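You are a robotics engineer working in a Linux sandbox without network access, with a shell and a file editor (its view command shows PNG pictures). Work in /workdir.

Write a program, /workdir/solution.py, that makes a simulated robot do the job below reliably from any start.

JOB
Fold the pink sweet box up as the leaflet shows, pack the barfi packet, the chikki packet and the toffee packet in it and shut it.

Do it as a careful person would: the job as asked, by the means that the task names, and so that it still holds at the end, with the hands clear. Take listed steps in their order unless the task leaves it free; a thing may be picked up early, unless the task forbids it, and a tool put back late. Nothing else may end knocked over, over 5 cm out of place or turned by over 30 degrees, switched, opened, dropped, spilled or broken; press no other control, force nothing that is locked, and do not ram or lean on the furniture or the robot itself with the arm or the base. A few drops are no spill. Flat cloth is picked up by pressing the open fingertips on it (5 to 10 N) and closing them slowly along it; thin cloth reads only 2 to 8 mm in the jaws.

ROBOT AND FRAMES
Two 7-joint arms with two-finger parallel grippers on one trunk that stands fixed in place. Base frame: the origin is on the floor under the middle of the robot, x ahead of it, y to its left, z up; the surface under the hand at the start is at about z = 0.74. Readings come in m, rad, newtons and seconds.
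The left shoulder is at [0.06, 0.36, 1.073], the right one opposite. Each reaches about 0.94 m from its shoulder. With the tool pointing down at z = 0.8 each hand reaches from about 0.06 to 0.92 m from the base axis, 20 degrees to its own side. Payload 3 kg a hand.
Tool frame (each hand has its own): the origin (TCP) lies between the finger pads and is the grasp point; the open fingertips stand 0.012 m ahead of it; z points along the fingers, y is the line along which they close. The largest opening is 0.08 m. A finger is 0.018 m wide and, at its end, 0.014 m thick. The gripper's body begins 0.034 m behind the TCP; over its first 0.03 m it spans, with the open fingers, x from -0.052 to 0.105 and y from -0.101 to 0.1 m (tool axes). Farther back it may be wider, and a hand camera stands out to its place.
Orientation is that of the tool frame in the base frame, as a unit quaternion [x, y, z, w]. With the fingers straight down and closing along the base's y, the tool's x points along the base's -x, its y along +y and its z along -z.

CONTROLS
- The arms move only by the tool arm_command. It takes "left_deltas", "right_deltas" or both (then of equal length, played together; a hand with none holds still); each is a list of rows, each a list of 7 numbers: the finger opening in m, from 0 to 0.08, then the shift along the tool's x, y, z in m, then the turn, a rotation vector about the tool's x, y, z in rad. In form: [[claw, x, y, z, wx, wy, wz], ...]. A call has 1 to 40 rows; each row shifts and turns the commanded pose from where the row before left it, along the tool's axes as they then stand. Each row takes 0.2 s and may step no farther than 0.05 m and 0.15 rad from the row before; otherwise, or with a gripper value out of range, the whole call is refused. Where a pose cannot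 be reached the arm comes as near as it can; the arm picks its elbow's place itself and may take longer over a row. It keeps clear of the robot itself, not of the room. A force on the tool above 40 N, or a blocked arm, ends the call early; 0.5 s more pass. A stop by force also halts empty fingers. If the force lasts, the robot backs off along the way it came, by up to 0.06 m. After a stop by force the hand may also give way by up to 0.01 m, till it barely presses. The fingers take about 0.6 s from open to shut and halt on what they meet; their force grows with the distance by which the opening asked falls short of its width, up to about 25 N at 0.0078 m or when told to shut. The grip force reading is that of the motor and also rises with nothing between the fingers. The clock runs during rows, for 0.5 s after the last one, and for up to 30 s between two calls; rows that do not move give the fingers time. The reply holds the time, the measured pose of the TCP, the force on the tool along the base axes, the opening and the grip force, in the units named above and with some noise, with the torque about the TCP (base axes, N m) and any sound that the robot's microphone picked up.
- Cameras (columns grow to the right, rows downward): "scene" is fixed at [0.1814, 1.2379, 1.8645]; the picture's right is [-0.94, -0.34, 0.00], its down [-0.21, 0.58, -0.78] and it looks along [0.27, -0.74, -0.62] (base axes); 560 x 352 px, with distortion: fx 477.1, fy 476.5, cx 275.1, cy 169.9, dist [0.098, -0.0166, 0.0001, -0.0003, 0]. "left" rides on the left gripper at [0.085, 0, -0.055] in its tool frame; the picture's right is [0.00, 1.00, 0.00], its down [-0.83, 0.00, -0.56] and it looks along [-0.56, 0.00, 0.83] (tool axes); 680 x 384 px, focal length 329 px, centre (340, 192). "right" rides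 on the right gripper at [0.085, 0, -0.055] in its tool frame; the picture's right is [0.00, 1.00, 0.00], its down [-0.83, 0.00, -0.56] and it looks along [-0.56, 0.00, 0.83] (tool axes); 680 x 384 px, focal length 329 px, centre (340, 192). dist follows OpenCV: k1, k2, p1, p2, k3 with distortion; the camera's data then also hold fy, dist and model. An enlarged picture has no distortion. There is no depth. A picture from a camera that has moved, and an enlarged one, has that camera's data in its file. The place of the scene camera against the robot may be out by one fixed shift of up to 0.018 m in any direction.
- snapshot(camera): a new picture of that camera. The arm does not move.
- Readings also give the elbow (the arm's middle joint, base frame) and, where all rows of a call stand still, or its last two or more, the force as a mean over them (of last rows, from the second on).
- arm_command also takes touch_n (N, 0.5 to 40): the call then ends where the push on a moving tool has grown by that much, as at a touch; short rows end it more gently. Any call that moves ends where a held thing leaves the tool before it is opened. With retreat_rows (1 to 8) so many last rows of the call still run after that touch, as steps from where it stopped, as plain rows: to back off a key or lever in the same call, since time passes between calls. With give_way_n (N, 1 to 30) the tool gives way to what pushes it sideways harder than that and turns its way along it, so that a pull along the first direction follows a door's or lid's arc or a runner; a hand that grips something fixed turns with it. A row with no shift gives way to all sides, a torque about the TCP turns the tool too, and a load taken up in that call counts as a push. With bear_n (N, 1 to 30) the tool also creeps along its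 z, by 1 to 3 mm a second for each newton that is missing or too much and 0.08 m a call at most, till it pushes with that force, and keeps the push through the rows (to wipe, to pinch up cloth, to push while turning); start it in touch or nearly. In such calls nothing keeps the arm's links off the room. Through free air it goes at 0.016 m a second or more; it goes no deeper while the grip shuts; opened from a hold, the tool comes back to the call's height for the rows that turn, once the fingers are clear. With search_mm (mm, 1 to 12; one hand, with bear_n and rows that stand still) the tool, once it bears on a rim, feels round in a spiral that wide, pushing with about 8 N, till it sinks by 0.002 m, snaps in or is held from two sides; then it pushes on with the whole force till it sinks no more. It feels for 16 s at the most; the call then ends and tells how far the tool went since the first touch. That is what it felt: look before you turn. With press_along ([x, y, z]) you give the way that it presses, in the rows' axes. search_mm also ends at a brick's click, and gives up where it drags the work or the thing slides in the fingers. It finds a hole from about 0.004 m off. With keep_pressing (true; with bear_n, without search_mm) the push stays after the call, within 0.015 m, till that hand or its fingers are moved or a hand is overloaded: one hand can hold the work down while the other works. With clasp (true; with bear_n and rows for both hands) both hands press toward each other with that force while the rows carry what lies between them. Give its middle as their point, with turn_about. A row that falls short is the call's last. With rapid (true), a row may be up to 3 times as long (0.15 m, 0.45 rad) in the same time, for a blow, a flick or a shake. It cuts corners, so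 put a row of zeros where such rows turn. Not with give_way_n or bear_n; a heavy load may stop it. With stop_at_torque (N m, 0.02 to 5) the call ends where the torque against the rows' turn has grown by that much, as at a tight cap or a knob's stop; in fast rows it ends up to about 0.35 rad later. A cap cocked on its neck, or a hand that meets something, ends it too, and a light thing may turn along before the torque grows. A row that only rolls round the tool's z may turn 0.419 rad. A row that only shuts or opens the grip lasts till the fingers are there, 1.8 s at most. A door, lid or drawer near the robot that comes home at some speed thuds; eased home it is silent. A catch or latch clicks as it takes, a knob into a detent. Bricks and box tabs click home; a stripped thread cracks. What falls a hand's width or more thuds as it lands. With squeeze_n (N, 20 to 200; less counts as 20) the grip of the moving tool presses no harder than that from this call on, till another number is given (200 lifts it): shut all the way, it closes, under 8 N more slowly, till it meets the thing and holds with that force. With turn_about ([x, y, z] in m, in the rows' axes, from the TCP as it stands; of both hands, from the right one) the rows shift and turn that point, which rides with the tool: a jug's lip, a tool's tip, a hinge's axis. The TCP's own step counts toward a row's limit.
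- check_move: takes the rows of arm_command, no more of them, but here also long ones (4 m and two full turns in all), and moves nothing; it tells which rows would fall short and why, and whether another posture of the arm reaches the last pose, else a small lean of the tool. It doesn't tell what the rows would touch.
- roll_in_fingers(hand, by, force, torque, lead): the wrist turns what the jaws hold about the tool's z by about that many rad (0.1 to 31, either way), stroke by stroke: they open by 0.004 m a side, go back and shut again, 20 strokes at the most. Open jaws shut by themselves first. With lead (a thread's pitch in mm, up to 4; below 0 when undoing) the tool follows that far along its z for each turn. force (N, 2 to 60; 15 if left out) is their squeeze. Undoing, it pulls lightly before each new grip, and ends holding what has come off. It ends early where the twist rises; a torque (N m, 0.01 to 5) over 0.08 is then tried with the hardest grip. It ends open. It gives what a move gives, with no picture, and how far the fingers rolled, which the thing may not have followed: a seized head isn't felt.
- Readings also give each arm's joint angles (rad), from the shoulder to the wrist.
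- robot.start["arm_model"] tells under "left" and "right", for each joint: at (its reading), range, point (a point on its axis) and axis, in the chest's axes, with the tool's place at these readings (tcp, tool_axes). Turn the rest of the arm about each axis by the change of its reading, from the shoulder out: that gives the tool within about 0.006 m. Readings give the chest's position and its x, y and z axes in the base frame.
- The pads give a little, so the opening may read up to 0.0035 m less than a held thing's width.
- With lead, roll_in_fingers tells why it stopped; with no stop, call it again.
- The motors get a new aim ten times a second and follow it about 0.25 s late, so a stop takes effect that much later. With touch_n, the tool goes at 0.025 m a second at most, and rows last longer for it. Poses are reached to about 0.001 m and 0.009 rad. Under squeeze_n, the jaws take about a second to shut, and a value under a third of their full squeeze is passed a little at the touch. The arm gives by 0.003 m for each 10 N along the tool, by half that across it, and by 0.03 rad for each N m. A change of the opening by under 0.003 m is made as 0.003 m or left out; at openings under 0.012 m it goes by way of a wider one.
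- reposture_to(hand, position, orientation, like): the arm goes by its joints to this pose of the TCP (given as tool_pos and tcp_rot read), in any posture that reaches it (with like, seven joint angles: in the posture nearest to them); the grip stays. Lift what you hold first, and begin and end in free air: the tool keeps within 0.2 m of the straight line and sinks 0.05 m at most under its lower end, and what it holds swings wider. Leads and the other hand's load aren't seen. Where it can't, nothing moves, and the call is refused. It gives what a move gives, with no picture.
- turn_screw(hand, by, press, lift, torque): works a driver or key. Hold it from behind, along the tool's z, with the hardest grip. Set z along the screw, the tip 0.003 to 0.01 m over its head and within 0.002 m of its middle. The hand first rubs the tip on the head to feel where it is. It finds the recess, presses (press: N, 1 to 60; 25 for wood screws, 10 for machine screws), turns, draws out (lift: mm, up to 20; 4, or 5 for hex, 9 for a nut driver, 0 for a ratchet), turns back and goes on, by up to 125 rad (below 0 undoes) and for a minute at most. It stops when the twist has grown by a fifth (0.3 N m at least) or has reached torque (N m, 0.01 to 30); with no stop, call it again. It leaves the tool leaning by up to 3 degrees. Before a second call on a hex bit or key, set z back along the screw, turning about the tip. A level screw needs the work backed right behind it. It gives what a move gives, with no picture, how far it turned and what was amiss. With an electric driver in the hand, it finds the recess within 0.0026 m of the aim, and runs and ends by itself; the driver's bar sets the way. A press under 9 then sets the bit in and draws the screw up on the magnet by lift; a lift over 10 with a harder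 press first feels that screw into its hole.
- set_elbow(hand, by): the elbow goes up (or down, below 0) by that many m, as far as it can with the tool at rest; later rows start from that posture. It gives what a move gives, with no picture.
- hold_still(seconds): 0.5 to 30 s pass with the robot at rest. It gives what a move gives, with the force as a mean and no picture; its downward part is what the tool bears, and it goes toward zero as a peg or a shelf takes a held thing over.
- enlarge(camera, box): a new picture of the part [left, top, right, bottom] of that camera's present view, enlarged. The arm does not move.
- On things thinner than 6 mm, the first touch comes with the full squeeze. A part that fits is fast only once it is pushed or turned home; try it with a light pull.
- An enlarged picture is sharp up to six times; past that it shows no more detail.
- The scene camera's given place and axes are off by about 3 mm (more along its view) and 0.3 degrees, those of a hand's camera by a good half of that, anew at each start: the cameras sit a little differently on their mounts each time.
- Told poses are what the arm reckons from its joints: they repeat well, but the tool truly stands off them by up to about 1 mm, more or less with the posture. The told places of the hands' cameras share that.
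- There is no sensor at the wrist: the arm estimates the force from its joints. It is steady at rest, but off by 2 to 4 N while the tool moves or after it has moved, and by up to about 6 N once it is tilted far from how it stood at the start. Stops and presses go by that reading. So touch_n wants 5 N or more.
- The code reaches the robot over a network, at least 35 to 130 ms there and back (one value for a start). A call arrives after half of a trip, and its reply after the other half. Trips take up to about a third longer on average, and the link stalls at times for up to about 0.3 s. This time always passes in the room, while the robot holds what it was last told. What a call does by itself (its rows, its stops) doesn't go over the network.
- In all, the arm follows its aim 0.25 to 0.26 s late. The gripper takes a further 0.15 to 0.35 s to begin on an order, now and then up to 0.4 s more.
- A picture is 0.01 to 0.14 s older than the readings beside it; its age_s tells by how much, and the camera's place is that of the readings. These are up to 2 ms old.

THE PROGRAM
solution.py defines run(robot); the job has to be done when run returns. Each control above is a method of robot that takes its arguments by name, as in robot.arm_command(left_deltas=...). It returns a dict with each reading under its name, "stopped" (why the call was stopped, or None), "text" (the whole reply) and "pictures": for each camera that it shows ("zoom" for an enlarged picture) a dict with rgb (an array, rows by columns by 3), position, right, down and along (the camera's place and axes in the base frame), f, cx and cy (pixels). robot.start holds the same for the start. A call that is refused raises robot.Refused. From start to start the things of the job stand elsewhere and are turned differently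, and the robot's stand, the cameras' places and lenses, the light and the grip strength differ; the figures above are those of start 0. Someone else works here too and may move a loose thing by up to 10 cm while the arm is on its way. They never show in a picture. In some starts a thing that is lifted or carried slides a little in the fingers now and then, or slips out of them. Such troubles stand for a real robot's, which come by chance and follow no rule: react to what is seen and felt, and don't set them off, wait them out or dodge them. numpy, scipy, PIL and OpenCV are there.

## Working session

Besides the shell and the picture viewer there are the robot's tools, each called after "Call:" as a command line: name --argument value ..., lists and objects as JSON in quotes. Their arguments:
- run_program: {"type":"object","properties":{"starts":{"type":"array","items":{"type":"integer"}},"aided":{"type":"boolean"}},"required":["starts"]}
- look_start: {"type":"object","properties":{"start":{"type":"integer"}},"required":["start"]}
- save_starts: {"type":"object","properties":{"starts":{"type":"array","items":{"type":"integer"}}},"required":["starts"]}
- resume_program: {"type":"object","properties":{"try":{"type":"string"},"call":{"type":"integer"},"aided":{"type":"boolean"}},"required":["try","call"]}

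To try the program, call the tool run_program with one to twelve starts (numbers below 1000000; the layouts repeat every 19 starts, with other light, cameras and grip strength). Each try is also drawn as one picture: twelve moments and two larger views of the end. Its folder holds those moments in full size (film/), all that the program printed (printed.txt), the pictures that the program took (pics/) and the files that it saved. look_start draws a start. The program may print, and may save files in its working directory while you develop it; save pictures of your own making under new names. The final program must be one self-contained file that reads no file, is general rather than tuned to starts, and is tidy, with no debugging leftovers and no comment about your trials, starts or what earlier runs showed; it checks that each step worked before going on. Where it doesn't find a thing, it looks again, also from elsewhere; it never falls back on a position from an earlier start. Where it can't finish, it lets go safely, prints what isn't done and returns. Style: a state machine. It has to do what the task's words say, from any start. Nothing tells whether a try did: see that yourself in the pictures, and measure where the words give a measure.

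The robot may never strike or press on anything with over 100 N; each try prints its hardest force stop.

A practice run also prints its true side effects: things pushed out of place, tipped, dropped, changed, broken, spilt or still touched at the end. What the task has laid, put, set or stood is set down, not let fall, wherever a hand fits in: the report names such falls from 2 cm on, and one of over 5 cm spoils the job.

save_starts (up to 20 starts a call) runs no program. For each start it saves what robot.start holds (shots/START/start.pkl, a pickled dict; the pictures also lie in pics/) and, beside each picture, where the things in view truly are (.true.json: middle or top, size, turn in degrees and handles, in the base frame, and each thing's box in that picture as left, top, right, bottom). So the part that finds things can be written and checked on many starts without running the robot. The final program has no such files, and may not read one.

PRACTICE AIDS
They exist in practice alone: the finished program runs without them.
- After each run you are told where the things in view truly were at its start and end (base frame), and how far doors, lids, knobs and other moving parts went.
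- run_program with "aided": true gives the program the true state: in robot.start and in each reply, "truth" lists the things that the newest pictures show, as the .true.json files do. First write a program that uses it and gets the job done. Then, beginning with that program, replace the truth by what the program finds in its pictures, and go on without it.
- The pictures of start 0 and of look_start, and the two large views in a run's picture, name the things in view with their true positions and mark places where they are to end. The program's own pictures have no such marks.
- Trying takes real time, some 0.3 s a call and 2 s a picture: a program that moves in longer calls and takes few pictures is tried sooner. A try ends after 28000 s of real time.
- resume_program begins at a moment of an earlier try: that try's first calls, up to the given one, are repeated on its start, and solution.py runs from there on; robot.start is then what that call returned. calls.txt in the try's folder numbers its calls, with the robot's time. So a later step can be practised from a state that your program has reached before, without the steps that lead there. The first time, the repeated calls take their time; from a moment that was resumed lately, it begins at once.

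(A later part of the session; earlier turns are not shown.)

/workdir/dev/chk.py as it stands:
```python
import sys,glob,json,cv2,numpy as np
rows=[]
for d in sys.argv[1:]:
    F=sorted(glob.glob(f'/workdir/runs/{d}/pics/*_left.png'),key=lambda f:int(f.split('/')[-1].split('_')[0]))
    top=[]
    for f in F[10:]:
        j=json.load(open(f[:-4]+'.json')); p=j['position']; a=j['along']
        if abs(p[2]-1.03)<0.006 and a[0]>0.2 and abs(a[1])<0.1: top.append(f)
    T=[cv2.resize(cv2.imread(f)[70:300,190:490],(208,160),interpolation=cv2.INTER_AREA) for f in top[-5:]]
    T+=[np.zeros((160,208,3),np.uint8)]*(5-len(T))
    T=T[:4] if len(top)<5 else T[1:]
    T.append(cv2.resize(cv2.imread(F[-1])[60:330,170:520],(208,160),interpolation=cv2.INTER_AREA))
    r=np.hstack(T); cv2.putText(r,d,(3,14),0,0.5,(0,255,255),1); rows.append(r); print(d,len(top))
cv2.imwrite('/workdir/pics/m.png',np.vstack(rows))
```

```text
truly, parts that move: pink sweet box back wall turns from 90 (shut) to 0 (open) degrees: -0 at the start, -0 to 148.4 on the way, 91 at the end; pink sweet box right back ear turns from 90 (shut) to 0 (open) degrees: 0 at the start, -28.1 to 147.1 on the way, 89.5 at the end; pink sweet box right outer wall turns from 90 (shut) to 0 (open) degrees: -0 at the start, -0.2 to 90.4 on the way, 89.6 at the end; pink sweet box front wall turns from 90 (shut) to 0 (open) degrees: 0 at the start, 0 to 141.4 on the way, 89.3 at the end; pink sweet box left back ear turns from 90 (shut) to 0 (open) degrees: 0 at the start, -28.1 to 149.2 on the way, 89.5 at the end; pink sweet box lid turns from 90 (shut) to 0 (open) degrees: -0 at the start, -106 to 91.5 on the way, 91.5 at the end; pink sweet box left outer wall turns from 90 (shut) to 0 (open) degrees: -0 at the start,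 -0 to 90.4 on the way, 89.6 at the end; pink sweet box right front ear turns from 90 (shut) to 0 (open) degrees: -0 at the start, -10.3 to 147.2 on the way, 89.5 at the end
roll the right wall: a move was stopped: stopped in row 1 (left hand): the force on the tool passed its limit at 40 N (the readings are from after the stop); the commanded pose is now the measured one
pack the chikki packet: a move was stopped: stopped in row 7 (right hand): the held thing left the tool; the commanded pose is now the measured one
The box is packed and shut.

start 303: the program ran to its end; ended at 898 s after 554 calls; force stops 0; side effects: none; picture: runs/081_start303/film.png
truly, at the start (base frame, m): pink sweet box middle [0.522, 0.078, 0.741], turned -109.0 degrees; barfi packet middle [0.475, -0.304, 0.758], turned -114.0 degrees; pink sweet box inside top [0.526, 0.076, 0.743], turned -109.0 degrees; chikki packet middle [0.553, -0.338, 0.758], turned -114.0 degrees; toffee packet middle [0.631, -0.372, 0.758], turned -114.0 degrees; pink sweet box front wall middle [0.437, 0.107, 0.741], turned to 0.0 degrees (shut 90.0, open 0.0); pink sweet box right front ear middle [0.401, -0.001, 0.741], turned to -0.0 degrees (shut 90.0, open 0.0); pink sweet box right outer wall middle [0.48, -0.044, 0.741], turned to -0.0 degrees (shut 90.0, open 0.0); sweets board middle [0.553, -0.338, 0.745], turned -114.0 degrees; pink sweet box back wall middle [0.607, 0.048, 0.741], turned to -0.0 degrees (shut 90.0, open 0.0); pink sweet box left front ear middle [0.476, 0.214, 0.741], turned to -0.0 degrees (shut 90.0, open 0.0); pink sweet box right wall top middle [0.467, -0.081, 0.741], turned to 0.0 degrees (shut 90.0, open 0.0); pink sweet box right back ear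 middle [0.568, -0.059, 0.741], turned to 0.0 degrees (shut 90.0, open 0.0); pink sweet box left outer wall middle [0.564, 0.2, 0.741], turned to -0.0 degrees (shut 90.0, open 0.0); pink sweet box left back ear middle [0.642, 0.157, 0.741], turned to 0.0 degrees (shut 90.0, open 0.0); pink sweet box right inner wall middle [0.454, -0.117, 0.741], turned to 0.0 degrees (shut 90.0, open 0.0)
truly, at the end (base frame, m): pink sweet box right wall top middle [0.556, 0.072, 0.813], turned to 88.7 degrees (shut 90.0, open 0.0); pink sweet box left wall top middle [0.542, 0.251, 0.813], turned to 89.5 degrees (shut 90.0, open 0.0); pink sweet box right lid wing middle [0.557, 0.08, 0.785], turned to 90.1 degrees (shut 90.0, open 0.0); pink sweet box right outer wall middle [0.556, 0.068, 0.777], turned to 89.6 degrees (shut 90.0, open 0.0); pink sweet box left lid wing middle [0.544, 0.243, 0.785], turned to 90.1 degrees (shut 90.0, open 0.0); pink sweet box left outer wall middle [0.541, 0.255, 0.777], turned to 89.6 degrees (shut 90.0, open 0.0); pink sweet box right inner wall middle [0.556, 0.075, 0.778], turned to 90.7 degrees (shut 90.0, open 0.0); pink sweet box left inner wall middle [0.542, 0.248, 0.778], turned to 89.9 degrees (shut 90.0, open 0.0); pink sweet box lid middle [0.549, 0.162, 0.811], turned to 90.2 degrees (shut 90.0, open 0.0); pink sweet box back wall middle [0.602, 0.166, 0.777], turned to 91.0 degrees (shut 90.0, open 0.0); pink sweet box tuck flap middle [0.497, 0.157, 0.778], turned to 89.5 degrees (shut 90.0, open 0.0); pink sweet box front wall middle [0.495, 0.157, 0.777], turned to 89.3 degrees (shut 90.0, open 0.0); sweets board middle [0.553, -0.338, 0.745], turned -114.0 degrees; sweet box leaflet middle [0.942, 0.03, 0.873], turned -90.0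 degrees
truly, parts that move: pink sweet box front wall turns from 90 (shut) to 0 (open) degrees: 0 at the start, 0 to 140.8 on the way, 89.3 at the end; pink sweet box right front ear turns from 90 (shut) to 0 (open) degrees: -0 at the start, -8.9 to 160.2 on the way, 89.5 at the end; pink sweet box right outer wall turns from 90 (shut) to 0 (open) degrees: -0 at the start, -0 to 90.4 on the way, 89.6 at the end; pink sweet box back wall turns from 90 (shut) to 0 (open) degrees: -0 at the start, -0 to 146.2 on the way, 91 at the end; pink sweet box left front ear turns from 90 (shut) to 0 (open) degrees: -0 at the start, -8.9 to 146.4 on the way, 89.5 at the end; pink sweet box right wall top turns from 90 (shut) to 0 (open) degrees: 0 at the start, -0.3 to 99.2 on the way, 88.7 at the end; pink sweet box right back ear turns from 90 (shut) to 0 (open) degrees: 0 at the start, -23 to 148 on the way, 89.5 at the end; pink sweet box left outer wall turns from 90 (shut) to 0 (open) degrees: -0 at the start, -0 to 90 on the way, 89.6 at the end
The box is packed and shut.

start 304: the program ran to its end; ended at 889 s after 537 calls; force stops 0; side effects: none; picture: runs/081_start304/film.png
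truly, at the start (base frame, m): pink sweet box middle [0.569, 0.142, 0.741], turned -101.0 degrees; barfi packet middle [0.665, -0.184, 0.758], turned 156.0 degrees; pink sweet box inside top [0.573, 0.141, 0.743], turned -101.0 degrees; chikki packet middle [0.631, -0.262, 0.758], turned 156.0 degrees; toffee packet middle [0.596, -0.34, 0.758], turned 156.0 degrees; pink sweet box left outer wall middle [0.593, 0.269, 0.741], turned to -0.0 degrees (shut 90.0, open 0.0); pink sweet box front wall middle [0.481, 0.158, 0.741], turned to 0.0 degrees (shut 90.0, open 0.0); pink sweet box left front ear middle [0.504, 0.27, 0.741], turned to -0.0 degrees (shut 90.0, open 0.0); pink sweet box left wall top middle [0.6, 0.307, 0.741], turned to 0.0 degrees (shut 90.0, open 0.0); pink sweet box back wall middle [0.657, 0.125, 0.741], turned to -0.0 degrees (shut 90.0, open 0.0); pink sweet box left back ear middle [0.677, 0.238, 0.741], turned to 0.0 degrees (shut 90.0, open 0.0); sweets board middle [0.631, -0.262, 0.745], turned 156.0 degrees; pink sweet box left inner wall middle [0.607, 0.345, 0.741], turned to 0.0 degrees (shut 90.0, open 0.0); pink sweet box right front ear middle [0.461, 0.046, 0.741], turned to -0.0 degrees (shut 90.0, open 0.0); pink sweet box right outer wall middle [0.545, 0.015, 0.741], turned to -0.0 degrees (shut 90.0, open 0.0); pink sweet box right back ear middle [0.635, 0.014, 0.741], turned to 0.0 degrees (shut 90.0, open 0.0)
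truly, at the end (base frame, m): pink sweet box right wall top middle [0.546, 0.075, 0.813], turned to 90.1 degrees (shut 90.0, open 0.0); pink sweet box left wall top middle [0.537, 0.255, 0.813], turned to 89.3 degrees (shut 90.0, open 0.0); pink sweet box right lid wing middle [0.547, 0.083, 0.785], turned to 90.0 degrees (shut 90.0, open 0.0); pink sweet box left lid wing middle [0.539, 0.246, 0.785], turned to 91.3 degrees (shut 90.0, open 0.0); pink sweet box right outer wall middle [0.546, 0.071, 0.777], turned to 89.6 degrees (shut 90.0, open 0.0); pink sweet box left outer wall middle [0.537, 0.258, 0.777], turned to 89.6 degrees (shut 90.0, open 0.0); pink sweet box right inner wall middle [0.546, 0.078, 0.778], turned to 89.3 degrees (shut 90.0, open 0.0); pink sweet box left inner wall middle [0.537, 0.251, 0.778], turned to 90.1 degrees (shut 90.0, open 0.0); pink sweet box lid middle [0.542, 0.165, 0.811], turned to 90.7 degrees (shut 90.0, open 0.0); pink sweet box back wall middle [0.595, 0.167, 0.777], turned to 91.0 degrees (shut 90.0, open 0.0); pink sweet box tuck flap middle [0.49, 0.162, 0.777], turned to 88.9 degrees (shut 90.0, open 0.0); pink sweet box front wall middle [0.487, 0.162, 0.777], turned to 89.3 degrees (shut 90.0, open 0.0); sweets board middle [0.631, -0.262, 0.745], turned 156.0 degrees
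truly, parts that move: pink sweet box left outer wall turns from 90 (shut) to 0 (open) degrees: -0 at the start, -0 to 90.4 on the way, 89.6 at the end; pink sweet box front wall turns from 90 (shut) to 0 (open) degrees: 0 at the start, 0 to 140.5 on the way, 89.3 at the end; pink sweet box left front ear turns from 90 (shut) to 0 (open) degrees: -0 at the start, -8.2 to 148.1 on the way, 89.5 at the end; pink sweet box left wall top turns from 90 (shut) to 0 (open) degrees: 0 at the start, 0 to 98.8 on the way, 89.3 at the end; pink sweet box back wall turns from 90 (shut) to 0 (open) degrees: -0 at the start, -0 to 148.3 on the way, 91 at the end; pink sweet box left back ear turns from 90 (shut) to 0 (open) degrees: 0 at the start, -27.8 to 144.9 on the way, 89.5 at the end; pink sweet box left inner wall turns from 90 (shut) to 0 (open) degrees: 0 at the start, 0 to 105.5 on the way, 90.1 at the end; pink sweet box right front ear turns from 90 (shut) to 0 (open) degrees: -0 at the start, -8.2 to 147.4 on the way, 89.5 at the end
The box is packed and shut.

start 305: the program ran to its end; ended at 954 s after 585 calls; force stops 0; side effects: none; picture: runs/081_start305/film.png
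truly, at the start (base frame, m): pink sweet box middle [0.513, 0.113, 0.741], turned -117.0 degrees; barfi packet middle [0.475, -0.241, 0.758], turned -129.0 degrees; pink sweet box inside top [0.517, 0.112, 0.743], turned -117.0 degrees; chikki packet middle [0.541, -0.295, 0.758], turned -129.0 degrees; toffee packet middle [0.607, -0.348, 0.758], turned -129.0 degrees; pink sweet box front wall middle [0.434, 0.154, 0.741], turned to 0.0 degrees (shut 90.0, open 0.0); pink sweet box left outer wall middle [0.572, 0.228, 0.741], turned to -0.0 degrees (shut 90.0, open 0.0); pink sweet box back wall middle [0.593, 0.073, 0.741], turned to -0.0 degrees (shut 90.0, open 0.0); pink sweet box left front ear middle [0.486, 0.255, 0.741], turned to -0.0 degrees (shut 90.0, open 0.0); sweets board middle [0.541, -0.295, 0.745], turned -129.0 degrees; pink sweet box left back ear middle [0.643, 0.175, 0.741], turned to 0.0 degrees (shut 90.0, open 0.0); pink sweet box left wall top middle [0.589, 0.263, 0.741], turned to 0.0 degrees (shut 90.0, open 0.0); pink sweet box right outer wall middle [0.455, -0.002, 0.741], turned to -0.0 degrees (shut 90.0, open 0.0); pink sweet box right front ear middle [0.383, 0.052, 0.741], turned to -0.0 degrees (shut 90.0, open 0.0); pink sweet box right back ear middle [0.54, -0.028, 0.741], turned to 0.0 degrees (shut 90.0, open 0.0); pink sweet box left inner wall middle [0.606, 0.297, 0.741], turned to 0.0 degrees (shut 90.0, open 0.0)
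truly, at the end (base frame, m): pink sweet box right wall top middle [0.547, 0.072, 0.813], turned to 89.0 degrees (shut 90.0, open 0.0); pink sweet box left wall top middle [0.536, 0.252, 0.813], turned to 89.4 degrees (shut 90.0, open 0.0); pink sweet box right lid wing middle [0.547, 0.08, 0.786], turned to 90.2 degrees (shut 90.0, open 0.0); pink sweet box right outer wall middle [0.547, 0.068, 0.777], turned to 89.6 degrees (shut 90.0, open 0.0); pink sweet box left lid wing middle [0.537, 0.244, 0.786], turned to 90.1 degrees (shut 90.0, open 0.0); pink sweet box left outer wall middle [0.535, 0.255, 0.777], turned to 89.6 degrees (shut 90.0, open 0.0); pink sweet box right inner wall middle [0.547, 0.076, 0.778], turned to 90.4 degrees (shut 90.0, open 0.0); pink sweet box left inner wall middle [0.536, 0.248, 0.778], turned to 90.0 degrees (shut 90.0, open 0.0); pink sweet box lid middle [0.542, 0.162, 0.812], turned to 89.1 degrees (shut 90.0, open 0.0); pink sweet box tuck flap middle [0.49, 0.159, 0.78], turned to 90.6 degrees (shut 90.0, open 0.0); pink sweet box back wall middle [0.595, 0.165, 0.777], turned to 91.1 degrees (shut 90.0, open 0.0); pink sweet box front wall middle [0.487, 0.158, 0.777], turned to 89.3 degrees (shut 90.0, open 0.0); sweets board middle [0.541, -0.295, 0.745], turned -129.0 degrees; sweet box leaflet middle [0.895, 0.166, 0.873], turned -78.0 degrees
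truly, parts that move: pink sweet box front wall turns from 90 (shut) to 0 (open) degrees: 0 at the start, 0 to 140.3 on the way, 89.3 at the end; pink sweet box left outer wall turns from 90 (shut) to 0 (open) degrees: -0 at the start, -0 to 90.4 on the way, 89.6 at the end; pink sweet box back wall turns from 90 (shut) to 0 (open) degrees: -0 at the start, -0 to 148.9 on the way, 91.1 at the end; pink sweet box left front ear turns from 90 (shut) to 0 (open) degrees: -0 at the start, -7.8 to 145.8 on the way, 89.5 at the end; pink sweet box left back ear turns from 90 (shut) to 0 (open) degrees: 0 at the start, -30.2 to 144.1 on the way, 89.5 at the end; pink sweet box left wall top turns from 90 (shut) to 0 (open) degrees: 0 at the start, 0 to 99.2 on the way, 89.4 at the end; pink sweet box right outer wall turns from 90 (shut) to 0 (open) degrees: -0 at the start, -0.2 to 90.4 on the way, 89.6 at the end; pink sweet box right front ear turns from 90 (shut) to 0 (open) degrees: -0 at the start, -7.8 to 148.2 on the way, 89.5 at the end
pack the barfi packet: a move was stopped: stopped in row 19 (right hand): the held thing left the tool; the commanded pose is now the measured one
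The box is packed and shut.

start 306: the program ran to its end; ended at 894 s after 526 calls; force stops 0; side effects: none; picture: runs/081_start306/film.png
truly, at the start (base frame, m): pink sweet box middle [0.531, 0.116, 0.741], turned -90.0 degrees; barfi packet middle [0.737, -0.143, 0.758], turned 172.0 degrees; pink sweet box inside top [0.535, 0.116, 0.743], turned -90.0 degrees; chikki packet middle [0.726, -0.227, 0.758], turned 172.0 degrees; toffee packet middle [0.714, -0.311, 0.758], turned 172.0 degrees; sweets board middle [0.726, -0.227, 0.745], turned 172.0 degrees; pink sweet box left back ear middle [0.619, 0.23, 0.741], turned to 0.0 degrees (shut 90.0, open 0.0); pink sweet box back wall middle [0.621, 0.116, 0.741], turned to -0.0 degrees (shut 90.0, open 0.0); pink sweet box left outer wall middle [0.531, 0.245, 0.741], turned to -0.0 degrees (shut 90.0, open 0.0); pink sweet box left wall top middle [0.531, 0.284, 0.741], turned to 0.0 degrees (shut 90.0, open 0.0); pink sweet box left lid wing middle [0.708, 0.225, 0.741], turned to 0.0 degrees (shut 90.0, open 0.0); pink sweet box right inner wall middle [0.532, -0.09, 0.741], turned to 0.0 degrees (shut 90.0, open 0.0); pink sweet box left front ear middle [0.443, 0.229, 0.741], turned to -0.0 degrees (shut 90.0, open 0.0); pink sweet box lid middle [0.709, 0.116, 0.741], turned to -0.0 degrees (shut 90.0, open 0.0); pink sweet box left inner wall middle [0.531, 0.322, 0.741], turned to 0.0 degrees (shut 90.0, open 0.0); pink sweet box front wall middle [0.442, 0.116, 0.741], turned to -0.0 degrees (shut 90.0, open 0.0)
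truly, at the end (base frame, m): pink sweet box right wall top middle [0.555, 0.076, 0.813], turned to 89.7 degrees (shut 90.0, open 0.0); pink sweet box left wall top middle [0.532, 0.254, 0.813], turned to 89.3 degrees (shut 90.0, open 0.0); pink sweet box right lid wing middle [0.556, 0.084, 0.784], turned to 89.7 degrees (shut 90.0, open 0.0); pink sweet box right outer wall middle [0.555, 0.072, 0.777], turned to 89.6 degrees (shut 90.0, open 0.0); pink sweet box left lid wing middle [0.535, 0.247, 0.784], turned to 89.8 degrees (shut 90.0, open 0.0); pink sweet box left outer wall middle [0.531, 0.258, 0.777], turned to 89.6 degrees (shut 90.0, open 0.0); pink sweet box right inner wall middle [0.554, 0.079, 0.778], turned to 89.8 degrees (shut 90.0, open 0.0); pink sweet box left inner wall middle [0.532, 0.251, 0.778], turned to 90.1 degrees (shut 90.0, open 0.0); pink sweet box lid middle [0.544, 0.165, 0.81], turned to 91.5 degrees (shut 90.0, open 0.0); pink sweet box back wall middle [0.596, 0.172, 0.777], turned to 91.0 degrees (shut 90.0, open 0.0); pink sweet box front wall middle [0.489, 0.158, 0.777], turned to 89.3 degrees (shut 90.0, open 0.0); pink sweet box tuck flap middle [0.492, 0.158, 0.776], turned to 88.2 degrees (shut 90.0, open 0.0); sweets board middle [0.726, -0.227, 0.745], turned 172.0 degrees
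truly, parts that move: pink sweet box left back ear turns from 90 (shut) to 0 (open) degrees: 0 at the start, -30 to 144.7 on the way, 89.5 at the end; pink sweet box back wall turns from 90 (shut) to 0 (open) degrees: -0 at the start, -0 to 148.9 on the way, 91 at the end; pink sweet box left outer wall turns from 90 (shut) to 0 (open) degrees: -0 at the start, -0 to 90.4 on the way, 89.6 at the end; pink sweet box left wall top turns from 90 (shut) to 0 (open) degrees: 0 at the start, 0 to 99.1 on the way, 89.3 at the end; pink sweet box left lid wing turns from 90 (shut) to 0 (open) degrees: 0 at the start, -1.3 to 152.7 on the way, 89.8 at the end; pink sweet box right inner wall turns from 90 (shut) to 0 (open) degrees: 0 at the start, 0 to 102.2 on the way, 89.8 at the end; pink sweet box left front ear turns from 90 (shut) to 0 (open) degrees: -0 at the start, -7.9 to 148.2 on the way, 89.5 at the end; pink sweet box lid turns from 90 (shut) to 0 (open) degrees: -0 at the start, -106.5 to 91.5 on the way, 91.5 at the end
The box is packed and shut.

start 307: the program ran to its end; ended at 1029 s after 612 calls; force stops 2, the hardest at 40 N; side effects: none; picture: runs/081_start307/film.png
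truly, at the start (base frame, m): pink sweet box middle [0.527, 0.127, 0.741], turned -86.0 degrees; barfi packet middle [0.584, -0.203, 0.758], turned -175.0 degrees; pink sweet box inside top [0.531, 0.128, 0.743], turned -86.0 degrees; chikki packet middle [0.592, -0.287, 0.758], turned -175.0 degrees; toffee packet middle [0.599, -0.372, 0.758], turned -175.0 degrees; pink sweet box back wall middle [0.617, 0.133, 0.741], turned to -0.0 degrees (shut 90.0, open 0.0); sweets board middle [0.592, -0.287, 0.745], turned -175.0 degrees; pink sweet box right back ear middle [0.622, 0.019, 0.741], turned to 0.0 degrees (shut 90.0, open 0.0); pink sweet box right outer wall middle [0.536, -0.001, 0.741], turned to -0.0 degrees (shut 90.0, open 0.0); pink sweet box lid middle [0.704, 0.139, 0.741], turned to -0.0 degrees (shut 90.0, open 0.0); pink sweet box front wall middle [0.438, 0.122, 0.741], turned to 0.0 degrees (shut 90.0, open 0.0); pink sweet box left back ear middle [0.608, 0.247, 0.741], turned to 0.0 degrees (shut 90.0, open 0.0); pink sweet box right wall top middle [0.538, -0.04, 0.741], turned to 0.0 degrees (shut 90.0, open 0.0); pink sweet box right lid wing middle [0.711, 0.031, 0.741], turned to 0.0 degrees (shut 90.0, open 0.0); pink sweet box left outer wall middle [0.519, 0.256, 0.741], turned to -0.0 degrees (shut 90.0, open 0.0); pink sweet box right front ear middle [0.447, 0.008, 0.741], turned to -0.0 degrees (shut 90.0, open 0.0)
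truly, at the end (base frame, m): pink sweet box right wall top middle [0.551, 0.073, 0.813], turned to 88.9 degrees (shut 90.0, open 0.0); pink sweet box left wall top middle [0.541, 0.253, 0.813], turned to 81.1 degrees (shut 90.0, open 0.0); pink sweet box right lid wing middle [0.552, 0.082, 0.785], turned to 91.6 degrees (shut 90.0, open 0.0); pink sweet box right outer wall middle [0.552, 0.069, 0.777], turned to 89.6 degrees (shut 90.0, open 0.0); pink sweet box left lid wing middle [0.542, 0.245, 0.785], turned to 90.0 degrees (shut 90.0, open 0.0); pink sweet box right inner wall middle [0.551, 0.076, 0.778], turned to 90.6 degrees (shut 90.0, open 0.0); pink sweet box left outer wall middle [0.541, 0.256, 0.777], turned to 89.7 degrees (shut 90.0, open 0.0); pink sweet box left inner wall middle [0.541, 0.249, 0.779], turned to 98.2 degrees (shut 90.0, open 0.0); pink sweet box lid middle [0.546, 0.163, 0.812], turned to 89.8 degrees (shut 90.0, open 0.0); pink sweet box tuck flap middle [0.495, 0.16, 0.779], turned to 89.9 degrees (shut 90.0, open 0.0); pink sweet box back wall middle [0.599, 0.166, 0.777], turned to 91.1 degrees (shut 90.0, open 0.0); pink sweet box front wall middle [0.492, 0.159, 0.777], turned to 89.3 degrees (shut 90.0, open 0.0); sweets board middle [0.592, -0.287, 0.745], turned -175.0 degrees; sweet box leaflet middle [0.941, 0.141, 0.873], turned -85.0 degrees
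truly, parts that move: pink sweet box back wall turns from 90 (shut) to 0 (open) degrees: -0 at the start, -0 to 148.3 on the way, 91.1 at the end; pink sweet box right back ear turns from 90 (shut) to 0 (open) degrees: 0 at the start, -27.8 to 147.4 on the way, 89.5 at the end; pink sweet box right outer wall turns from 90 (shut) to 0 (open) degrees: -0 at the start, -0.2 to 90.4 on the way, 89.6 at the end; pink sweet box lid turns from 90 (shut) to 0 (open) degrees: -0 at the start, -106.7 to 89.8 on the way, 89.8 at the end; pink sweet box front wall turns from 90 (shut) to 0 (open) degrees: 0 at the start, 0 to 140.6 on the way, 89.3 at the end; pink sweet box left back ear turns from 90 (shut) to 0 (open) degrees: 0 at the start, -27.8 to 146.6 on the way, 89.5 at the end; pink sweet box right wall top turns from 90 (shut) to 0 (open) degrees: 0 at the start, -0.3 to 89.6 on the way, 88.9 at the end; pink sweet box right lid wing turns from 90 (shut) to 0 (open) degrees: 0 at the start, -1.5 to 157.7 on the way, 91.6 at the end
lift the front wall: a move was stopped: stopped in row 4 (left hand): the force on the tool passed its limit at 40 N (the readings are from after the stop); the commanded pose is now the measured one
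roll the left wall: the side panel has not come up
The box is packed and shut.

start 308: the program ran to its end; ended at 905 s after 537 calls; force stops 0; side effects: none; picture: runs/081_start308/film.png
truly, at the start (base frame, m): pink sweet box middle [0.425, 0.073, 0.741], turned -80.0 degrees; barfi packet middle [0.611, -0.385, 0.758], turned 11.0 degrees; pink sweet box inside top [0.429, 0.074, 0.743], turned -80.0 degrees; chikki packet middle [0.595, -0.302, 0.758], turned 11.0 degrees; toffee packet middle [0.579, -0.218, 0.758], turned 11.0 degrees; sweets board middle [0.595, -0.302, 0.745], turned 11.0 degrees; pink sweet box right inner wall middle [0.461, -0.13, 0.741], turned to 0.0 degrees (shut 90.0, open 0.0); pink sweet box front wall middle [0.337, 0.057, 0.741], turned to 0.0 degrees (shut 90.0, open 0.0); pink sweet box back wall middle [0.513, 0.089, 0.741], turned to -0.0 degrees (shut 90.0, open 0.0); pink sweet box right outer wall middle [0.448, -0.054, 0.741], turned to -0.0 degrees (shut 90.0, open 0.0); pink sweet box right front ear middle [0.358, -0.054, 0.741], turned to -0.0 degrees (shut 90.0, open 0.0); pink sweet box left outer wall middle [0.402, 0.2, 0.741], turned to -0.0 degrees (shut 90.0, open 0.0); pink sweet box left front ear middle [0.318, 0.17, 0.741], turned to -0.0 degrees (shut 90.0, open 0.0); pink sweet box right wall top middle [0.454, -0.092, 0.741], turned to 0.0 degrees (shut 90.0, open 0.0); pink sweet box right back ear middle [0.532, -0.024, 0.741], turned to 0.0 degrees (shut 90.0, open 0.0); pink sweet box left back ear middle [0.492, 0.201, 0.741], turned to 0.0 degrees (shut 90.0, open 0.0)
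truly, at the end (base frame, m): pink sweet box right wall top middle [0.537, 0.067, 0.813], turned to 88.7 degrees (shut 90.0, open 0.0); pink sweet box left wall top middle [0.514, 0.246, 0.813], turned to 90.1 degrees (shut 90.0, open 0.0); pink sweet box right lid wing middle [0.538, 0.075, 0.785], turned to 89.8 degrees (shut 90.0, open 0.0); pink sweet box right outer wall middle [0.538, 0.064, 0.777], turned to 89.6 degrees (shut 90.0, open 0.0); pink sweet box left lid wing middle [0.517, 0.238, 0.785], turned to 90.0 degrees (shut 90.0, open 0.0); pink sweet box right inner wall middle [0.537, 0.071, 0.778], turned to 90.7 degrees (shut 90.0, open 0.0); pink sweet box left outer wall middle [0.514, 0.249, 0.777], turned to 89.6 degrees (shut 90.0, open 0.0); pink sweet box left inner wall middle [0.515, 0.242, 0.778], turned to 89.3 degrees (shut 90.0, open 0.0); pink sweet box lid middle [0.526, 0.156, 0.811], turned to 90.8 degrees (shut 90.0, open 0.0); pink sweet box back wall middle [0.579, 0.163, 0.777], turned to 91.0 degrees (shut 90.0, open 0.0); pink sweet box tuck flap middle [0.475, 0.15, 0.777], turned to 88.9 degrees (shut 90.0, open 0.0); pink sweet box front wall middle [0.472, 0.15, 0.777], turned to 89.3 degrees (shut 90.0, open 0.0); sweets board middle [0.595, -0.302, 0.745], turned 11.0 degrees; sweet box leaflet middle [0.84, 0.086, 0.873], turned -91.0 degrees
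truly, parts that move: pink sweet box right inner wall turns from 90 (shut) to 0 (open) degrees: 0 at the start, -0.1 to 103.4 on the way, 90.7 at the end; pink sweet box front wall turns from 90 (shut) to 0 (open) degrees: 0 at the start, 0 to 142.3 on the way, 89.3 at the end; pink sweet box back wall turns from 90 (shut) to 0 (open) degrees: -0 at the start, -0 to 148.7 on the way, 91 at the end; pink sweet box right outer wall turns from 90 (shut) to 0 (open) degrees: -0 at the start, -0.2 to 90.4 on the way, 89.6 at the end; pink sweet box right front ear turns from 90 (shut) to 0 (open) degrees: -0 at the start, -12.3 to 150 on the way, 89.5 at the end; pink sweet box left outer wall turns from 90 (shut) to 0 (open) degrees: -0 at the start, -0 to 90.4 on the way, 89.6 at the end; pink sweet box left front ear turns from 90 (shut) to 0 (open) degrees: -0 at the start, -12.3 to 146.9 on the way, 89.5 at the end; pink sweet box right wall top turns from 90 (shut) to 0 (open) degrees: 0 at the start, -0.3 to 99.3 on the way, 88.7 at the end
The box is packed and shut.

start 309: the program ran to its end; ended at 882 s after 547 calls; force stops 0; side effects: none; picture: runs/081_start309/film.png
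truly, at the start (base frame, m): pink sweet box middle [0.436, 0.131, 0.741], turned -97.0 degrees; barfi packet middle [0.441, -0.342, 0.758], turned -39.0 degrees; pink sweet box inside top [0.44, 0.131, 0.743], turned -97.0 degrees; chikki packet middle [0.494, -0.276, 0.758], turned -39.0 degrees; toffee packet middle [0.547, -0.209, 0.758], turned -39.0 degrees; sweets board middle [0.494, -0.276, 0.745], turned -39.0 degrees; pink sweet box left back ear middle [0.538, 0.233, 0.741], turned to 0.0 degrees (shut 90.0, open 0.0); pink sweet box left lid wing middle [0.626, 0.216, 0.741], turned to 0.0 degrees (shut 90.0, open 0.0); pink sweet box back wall middle [0.525, 0.12, 0.741], turned to -0.0 degrees (shut 90.0, open 0.0); pink sweet box lid middle [0.612, 0.108, 0.741], turned to -0.0 degrees (shut 90.0, open 0.0); pink sweet box left outer wall middle [0.453, 0.259, 0.741], turned to -0.0 degrees (shut 90.0, open 0.0); pink sweet box right inner wall middle [0.41, -0.073, 0.741], turned to 0.0 degrees (shut 90.0, open 0.0); pink sweet box tuck flap middle [0.696, 0.097, 0.741], turned to -0.0 degrees (shut 90.0, open 0.0); pink sweet box left wall top middle [0.458, 0.298, 0.741], turned to 0.0 degrees (shut 90.0, open 0.0); pink sweet box right lid wing middle [0.598, 0.001, 0.741], turned to 0.0 degrees (shut 90.0, open 0.0); pink sweet box right back ear middle [0.509, 0.007, 0.741], turned to 0.0 degrees (shut 90.0, open 0.0)
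truly, at the end (base frame, m): pink sweet box right wall top middle [0.561, 0.074, 0.813], turned to 88.8 degrees (shut 90.0, open 0.0); pink sweet box left wall top middle [0.547, 0.254, 0.813], turned to 89.3 degrees (shut 90.0, open 0.0); pink sweet box right lid wing middle [0.562, 0.082, 0.784], turned to 89.2 degrees (shut 90.0, open 0.0); pink sweet box right outer wall middle [0.561, 0.071, 0.777], turned to 89.6 degrees (shut 90.0, open 0.0); pink sweet box left lid wing middle [0.549, 0.246, 0.784], turned to 89.2 degrees (shut 90.0, open 0.0); pink sweet box left outer wall middle [0.547, 0.257, 0.777], turned to 89.6 degrees (shut 90.0, open 0.0); pink sweet box right inner wall middle [0.561, 0.078, 0.778], turned to 90.6 degrees (shut 90.0, open 0.0); pink sweet box left inner wall middle [0.547, 0.25, 0.778], turned to 90.1 degrees (shut 90.0, open 0.0); pink sweet box lid middle [0.554, 0.164, 0.81], turned to 91.2 degrees (shut 90.0, open 0.0); pink sweet box back wall middle [0.607, 0.168, 0.777], turned to 91.1 degrees (shut 90.0, open 0.0); pink sweet box tuck flap middle [0.503, 0.16, 0.776], turned to 88.4 degrees (shut 90.0, open 0.0); pink sweet box front wall middle [0.5, 0.16, 0.777], turned to 89.3 degrees (shut 90.0, open 0.0); sweets board middle [0.494, -0.276, 0.745], turned -39.0 degrees; sweet box leaflet middle [0.887, 0.059, 0.873], turned -104.0 degrees
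truly, parts that move: pink sweet box left back ear turns from 90 (shut) to 0 (open) degrees: 0 at the start, -27.8 to 149.3 on the way, 89.5 at the end; pink sweet box left lid wing turns from 90 (shut) to 0 (open) degrees: 0 at the start, -1.5 to 152.7 on the way, 89.2 at the end; pink sweet box back wall turns from 90 (shut) to 0 (open) degrees: -0 at the start, -0 to 148.2 on the way, 91.1 at the end; pink sweet box lid turns from 90 (shut) to 0 (open) degrees: -0 at the start, -105.3 to 91.2 on the way, 91.2 at the end; pink sweet box left outer wall turns from 90 (shut) to 0 (open) degrees: -0 at the start, -0 to 90.4 on the way, 89.6 at the end; pink sweet box right inner wall turns from 90 (shut) to 0 (open) degrees: 0 at the start, -0.1 to 105.7 on the way, 90.6 at the end; pink sweet box tuck flap turns from 90 (shut) to 0 (open) degrees: -0 at the start, -0 to 129.1 on the way, 88.4 at the end; pink sweet box left wall top turns from 90 (shut) to 0 (open) degrees: 0 at the start, 0 to 99.4 on the way, 89.3 at the end
The box is packed and shut.
```

```bash
cd /workdir; python3 dev/chk.py 081_start30{0..9}; cat runs/081_start307/printed.txt; cat runs/081_start302/printed.txt; cat runs/081_start300/printed.txt; ls runs/081_start307
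```

```text
081_start300 3
081_start301 3
081_start302 4
081_start303 3
081_start304 3
081_start305 4
081_start306 3
081_start307 3
081_start308 3
081_start309 3
lift the front wall: a move was stopped: stopped in row 4 (left hand): the force on the tool passed its limit at 40 N (the readings are from after the stop); the commanded pose is now the measured one
roll the left wall: the side panel has not come up
The box is packed and shut.
roll the right wall: a move was stopped: stopped in row 1 (left hand): the force on the tool passed its limit at 40 N (the readings are from after the stop); the commanded pose is now the measured one
pack the chikki packet: a move was stopped: stopped in row 7 (right hand): the held thing left the tool; the commanded pose is now the measured one
The box is packed and shut.
roll the left wall: the side panel has not come up
The box is packed and shut.
calls.txt
film
film.png
pics
printed.txt
solution.py
```

View /workdir/pics/m.png

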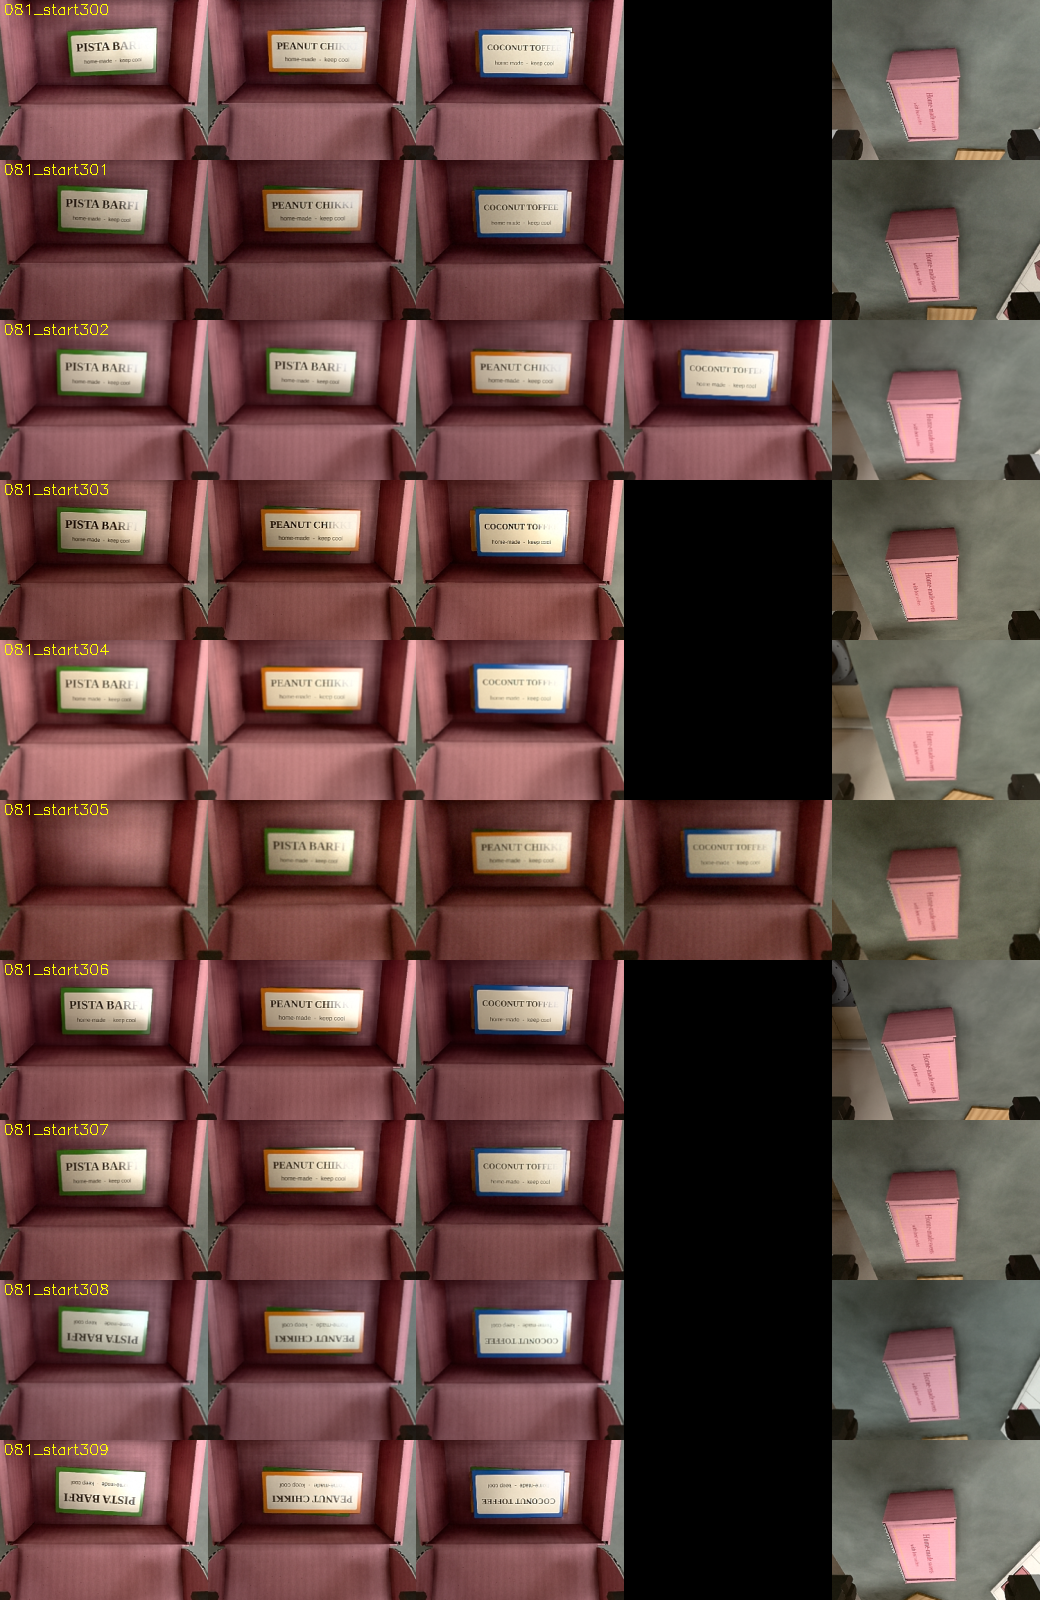

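```bash
cd /workdir; head -c 600 runs/081_start307/calls.txt; echo; grep -n -i -E "stop|click|sound" runs/081_start307/calls.txt | cut -c1-260 | head -40; echo; grep -n -i -E "stop|click|sound" runs/081_start302/calls.txt | cut -c1-260 | head -40
```

```text
1 0.8 s arm_command
2 2.3 s arm_command
3 2.4 s snapshot
4 7.7 s arm_command
5 8.9 s arm_command
6 9.0 s snapshot
7 12.4 s arm_command
8 12.6 s snapshot
9 14.8 s arm_command
10 18.0 s arm_command
11 18.1 s snapshot
12 21.4 s arm_command
13 21.5 s snapshot
14 23.7 s arm_command
15 24.8 s arm_command
16 25.0 s snapshot
17 28.4 s arm_command
18 29.9 s arm_command
19 31.3 s arm_command
20 32.1 s arm_command
21 33.0 s arm_command
22 33.1 s snapshot
23 36.5 s arm_command
24 38.0 s arm_command
25 38.8 s arm_command
26 40.0 s arm_command
27 42.0 s arm_command
28 43.3 s arm_command
29 44.1 s arm_comman
```

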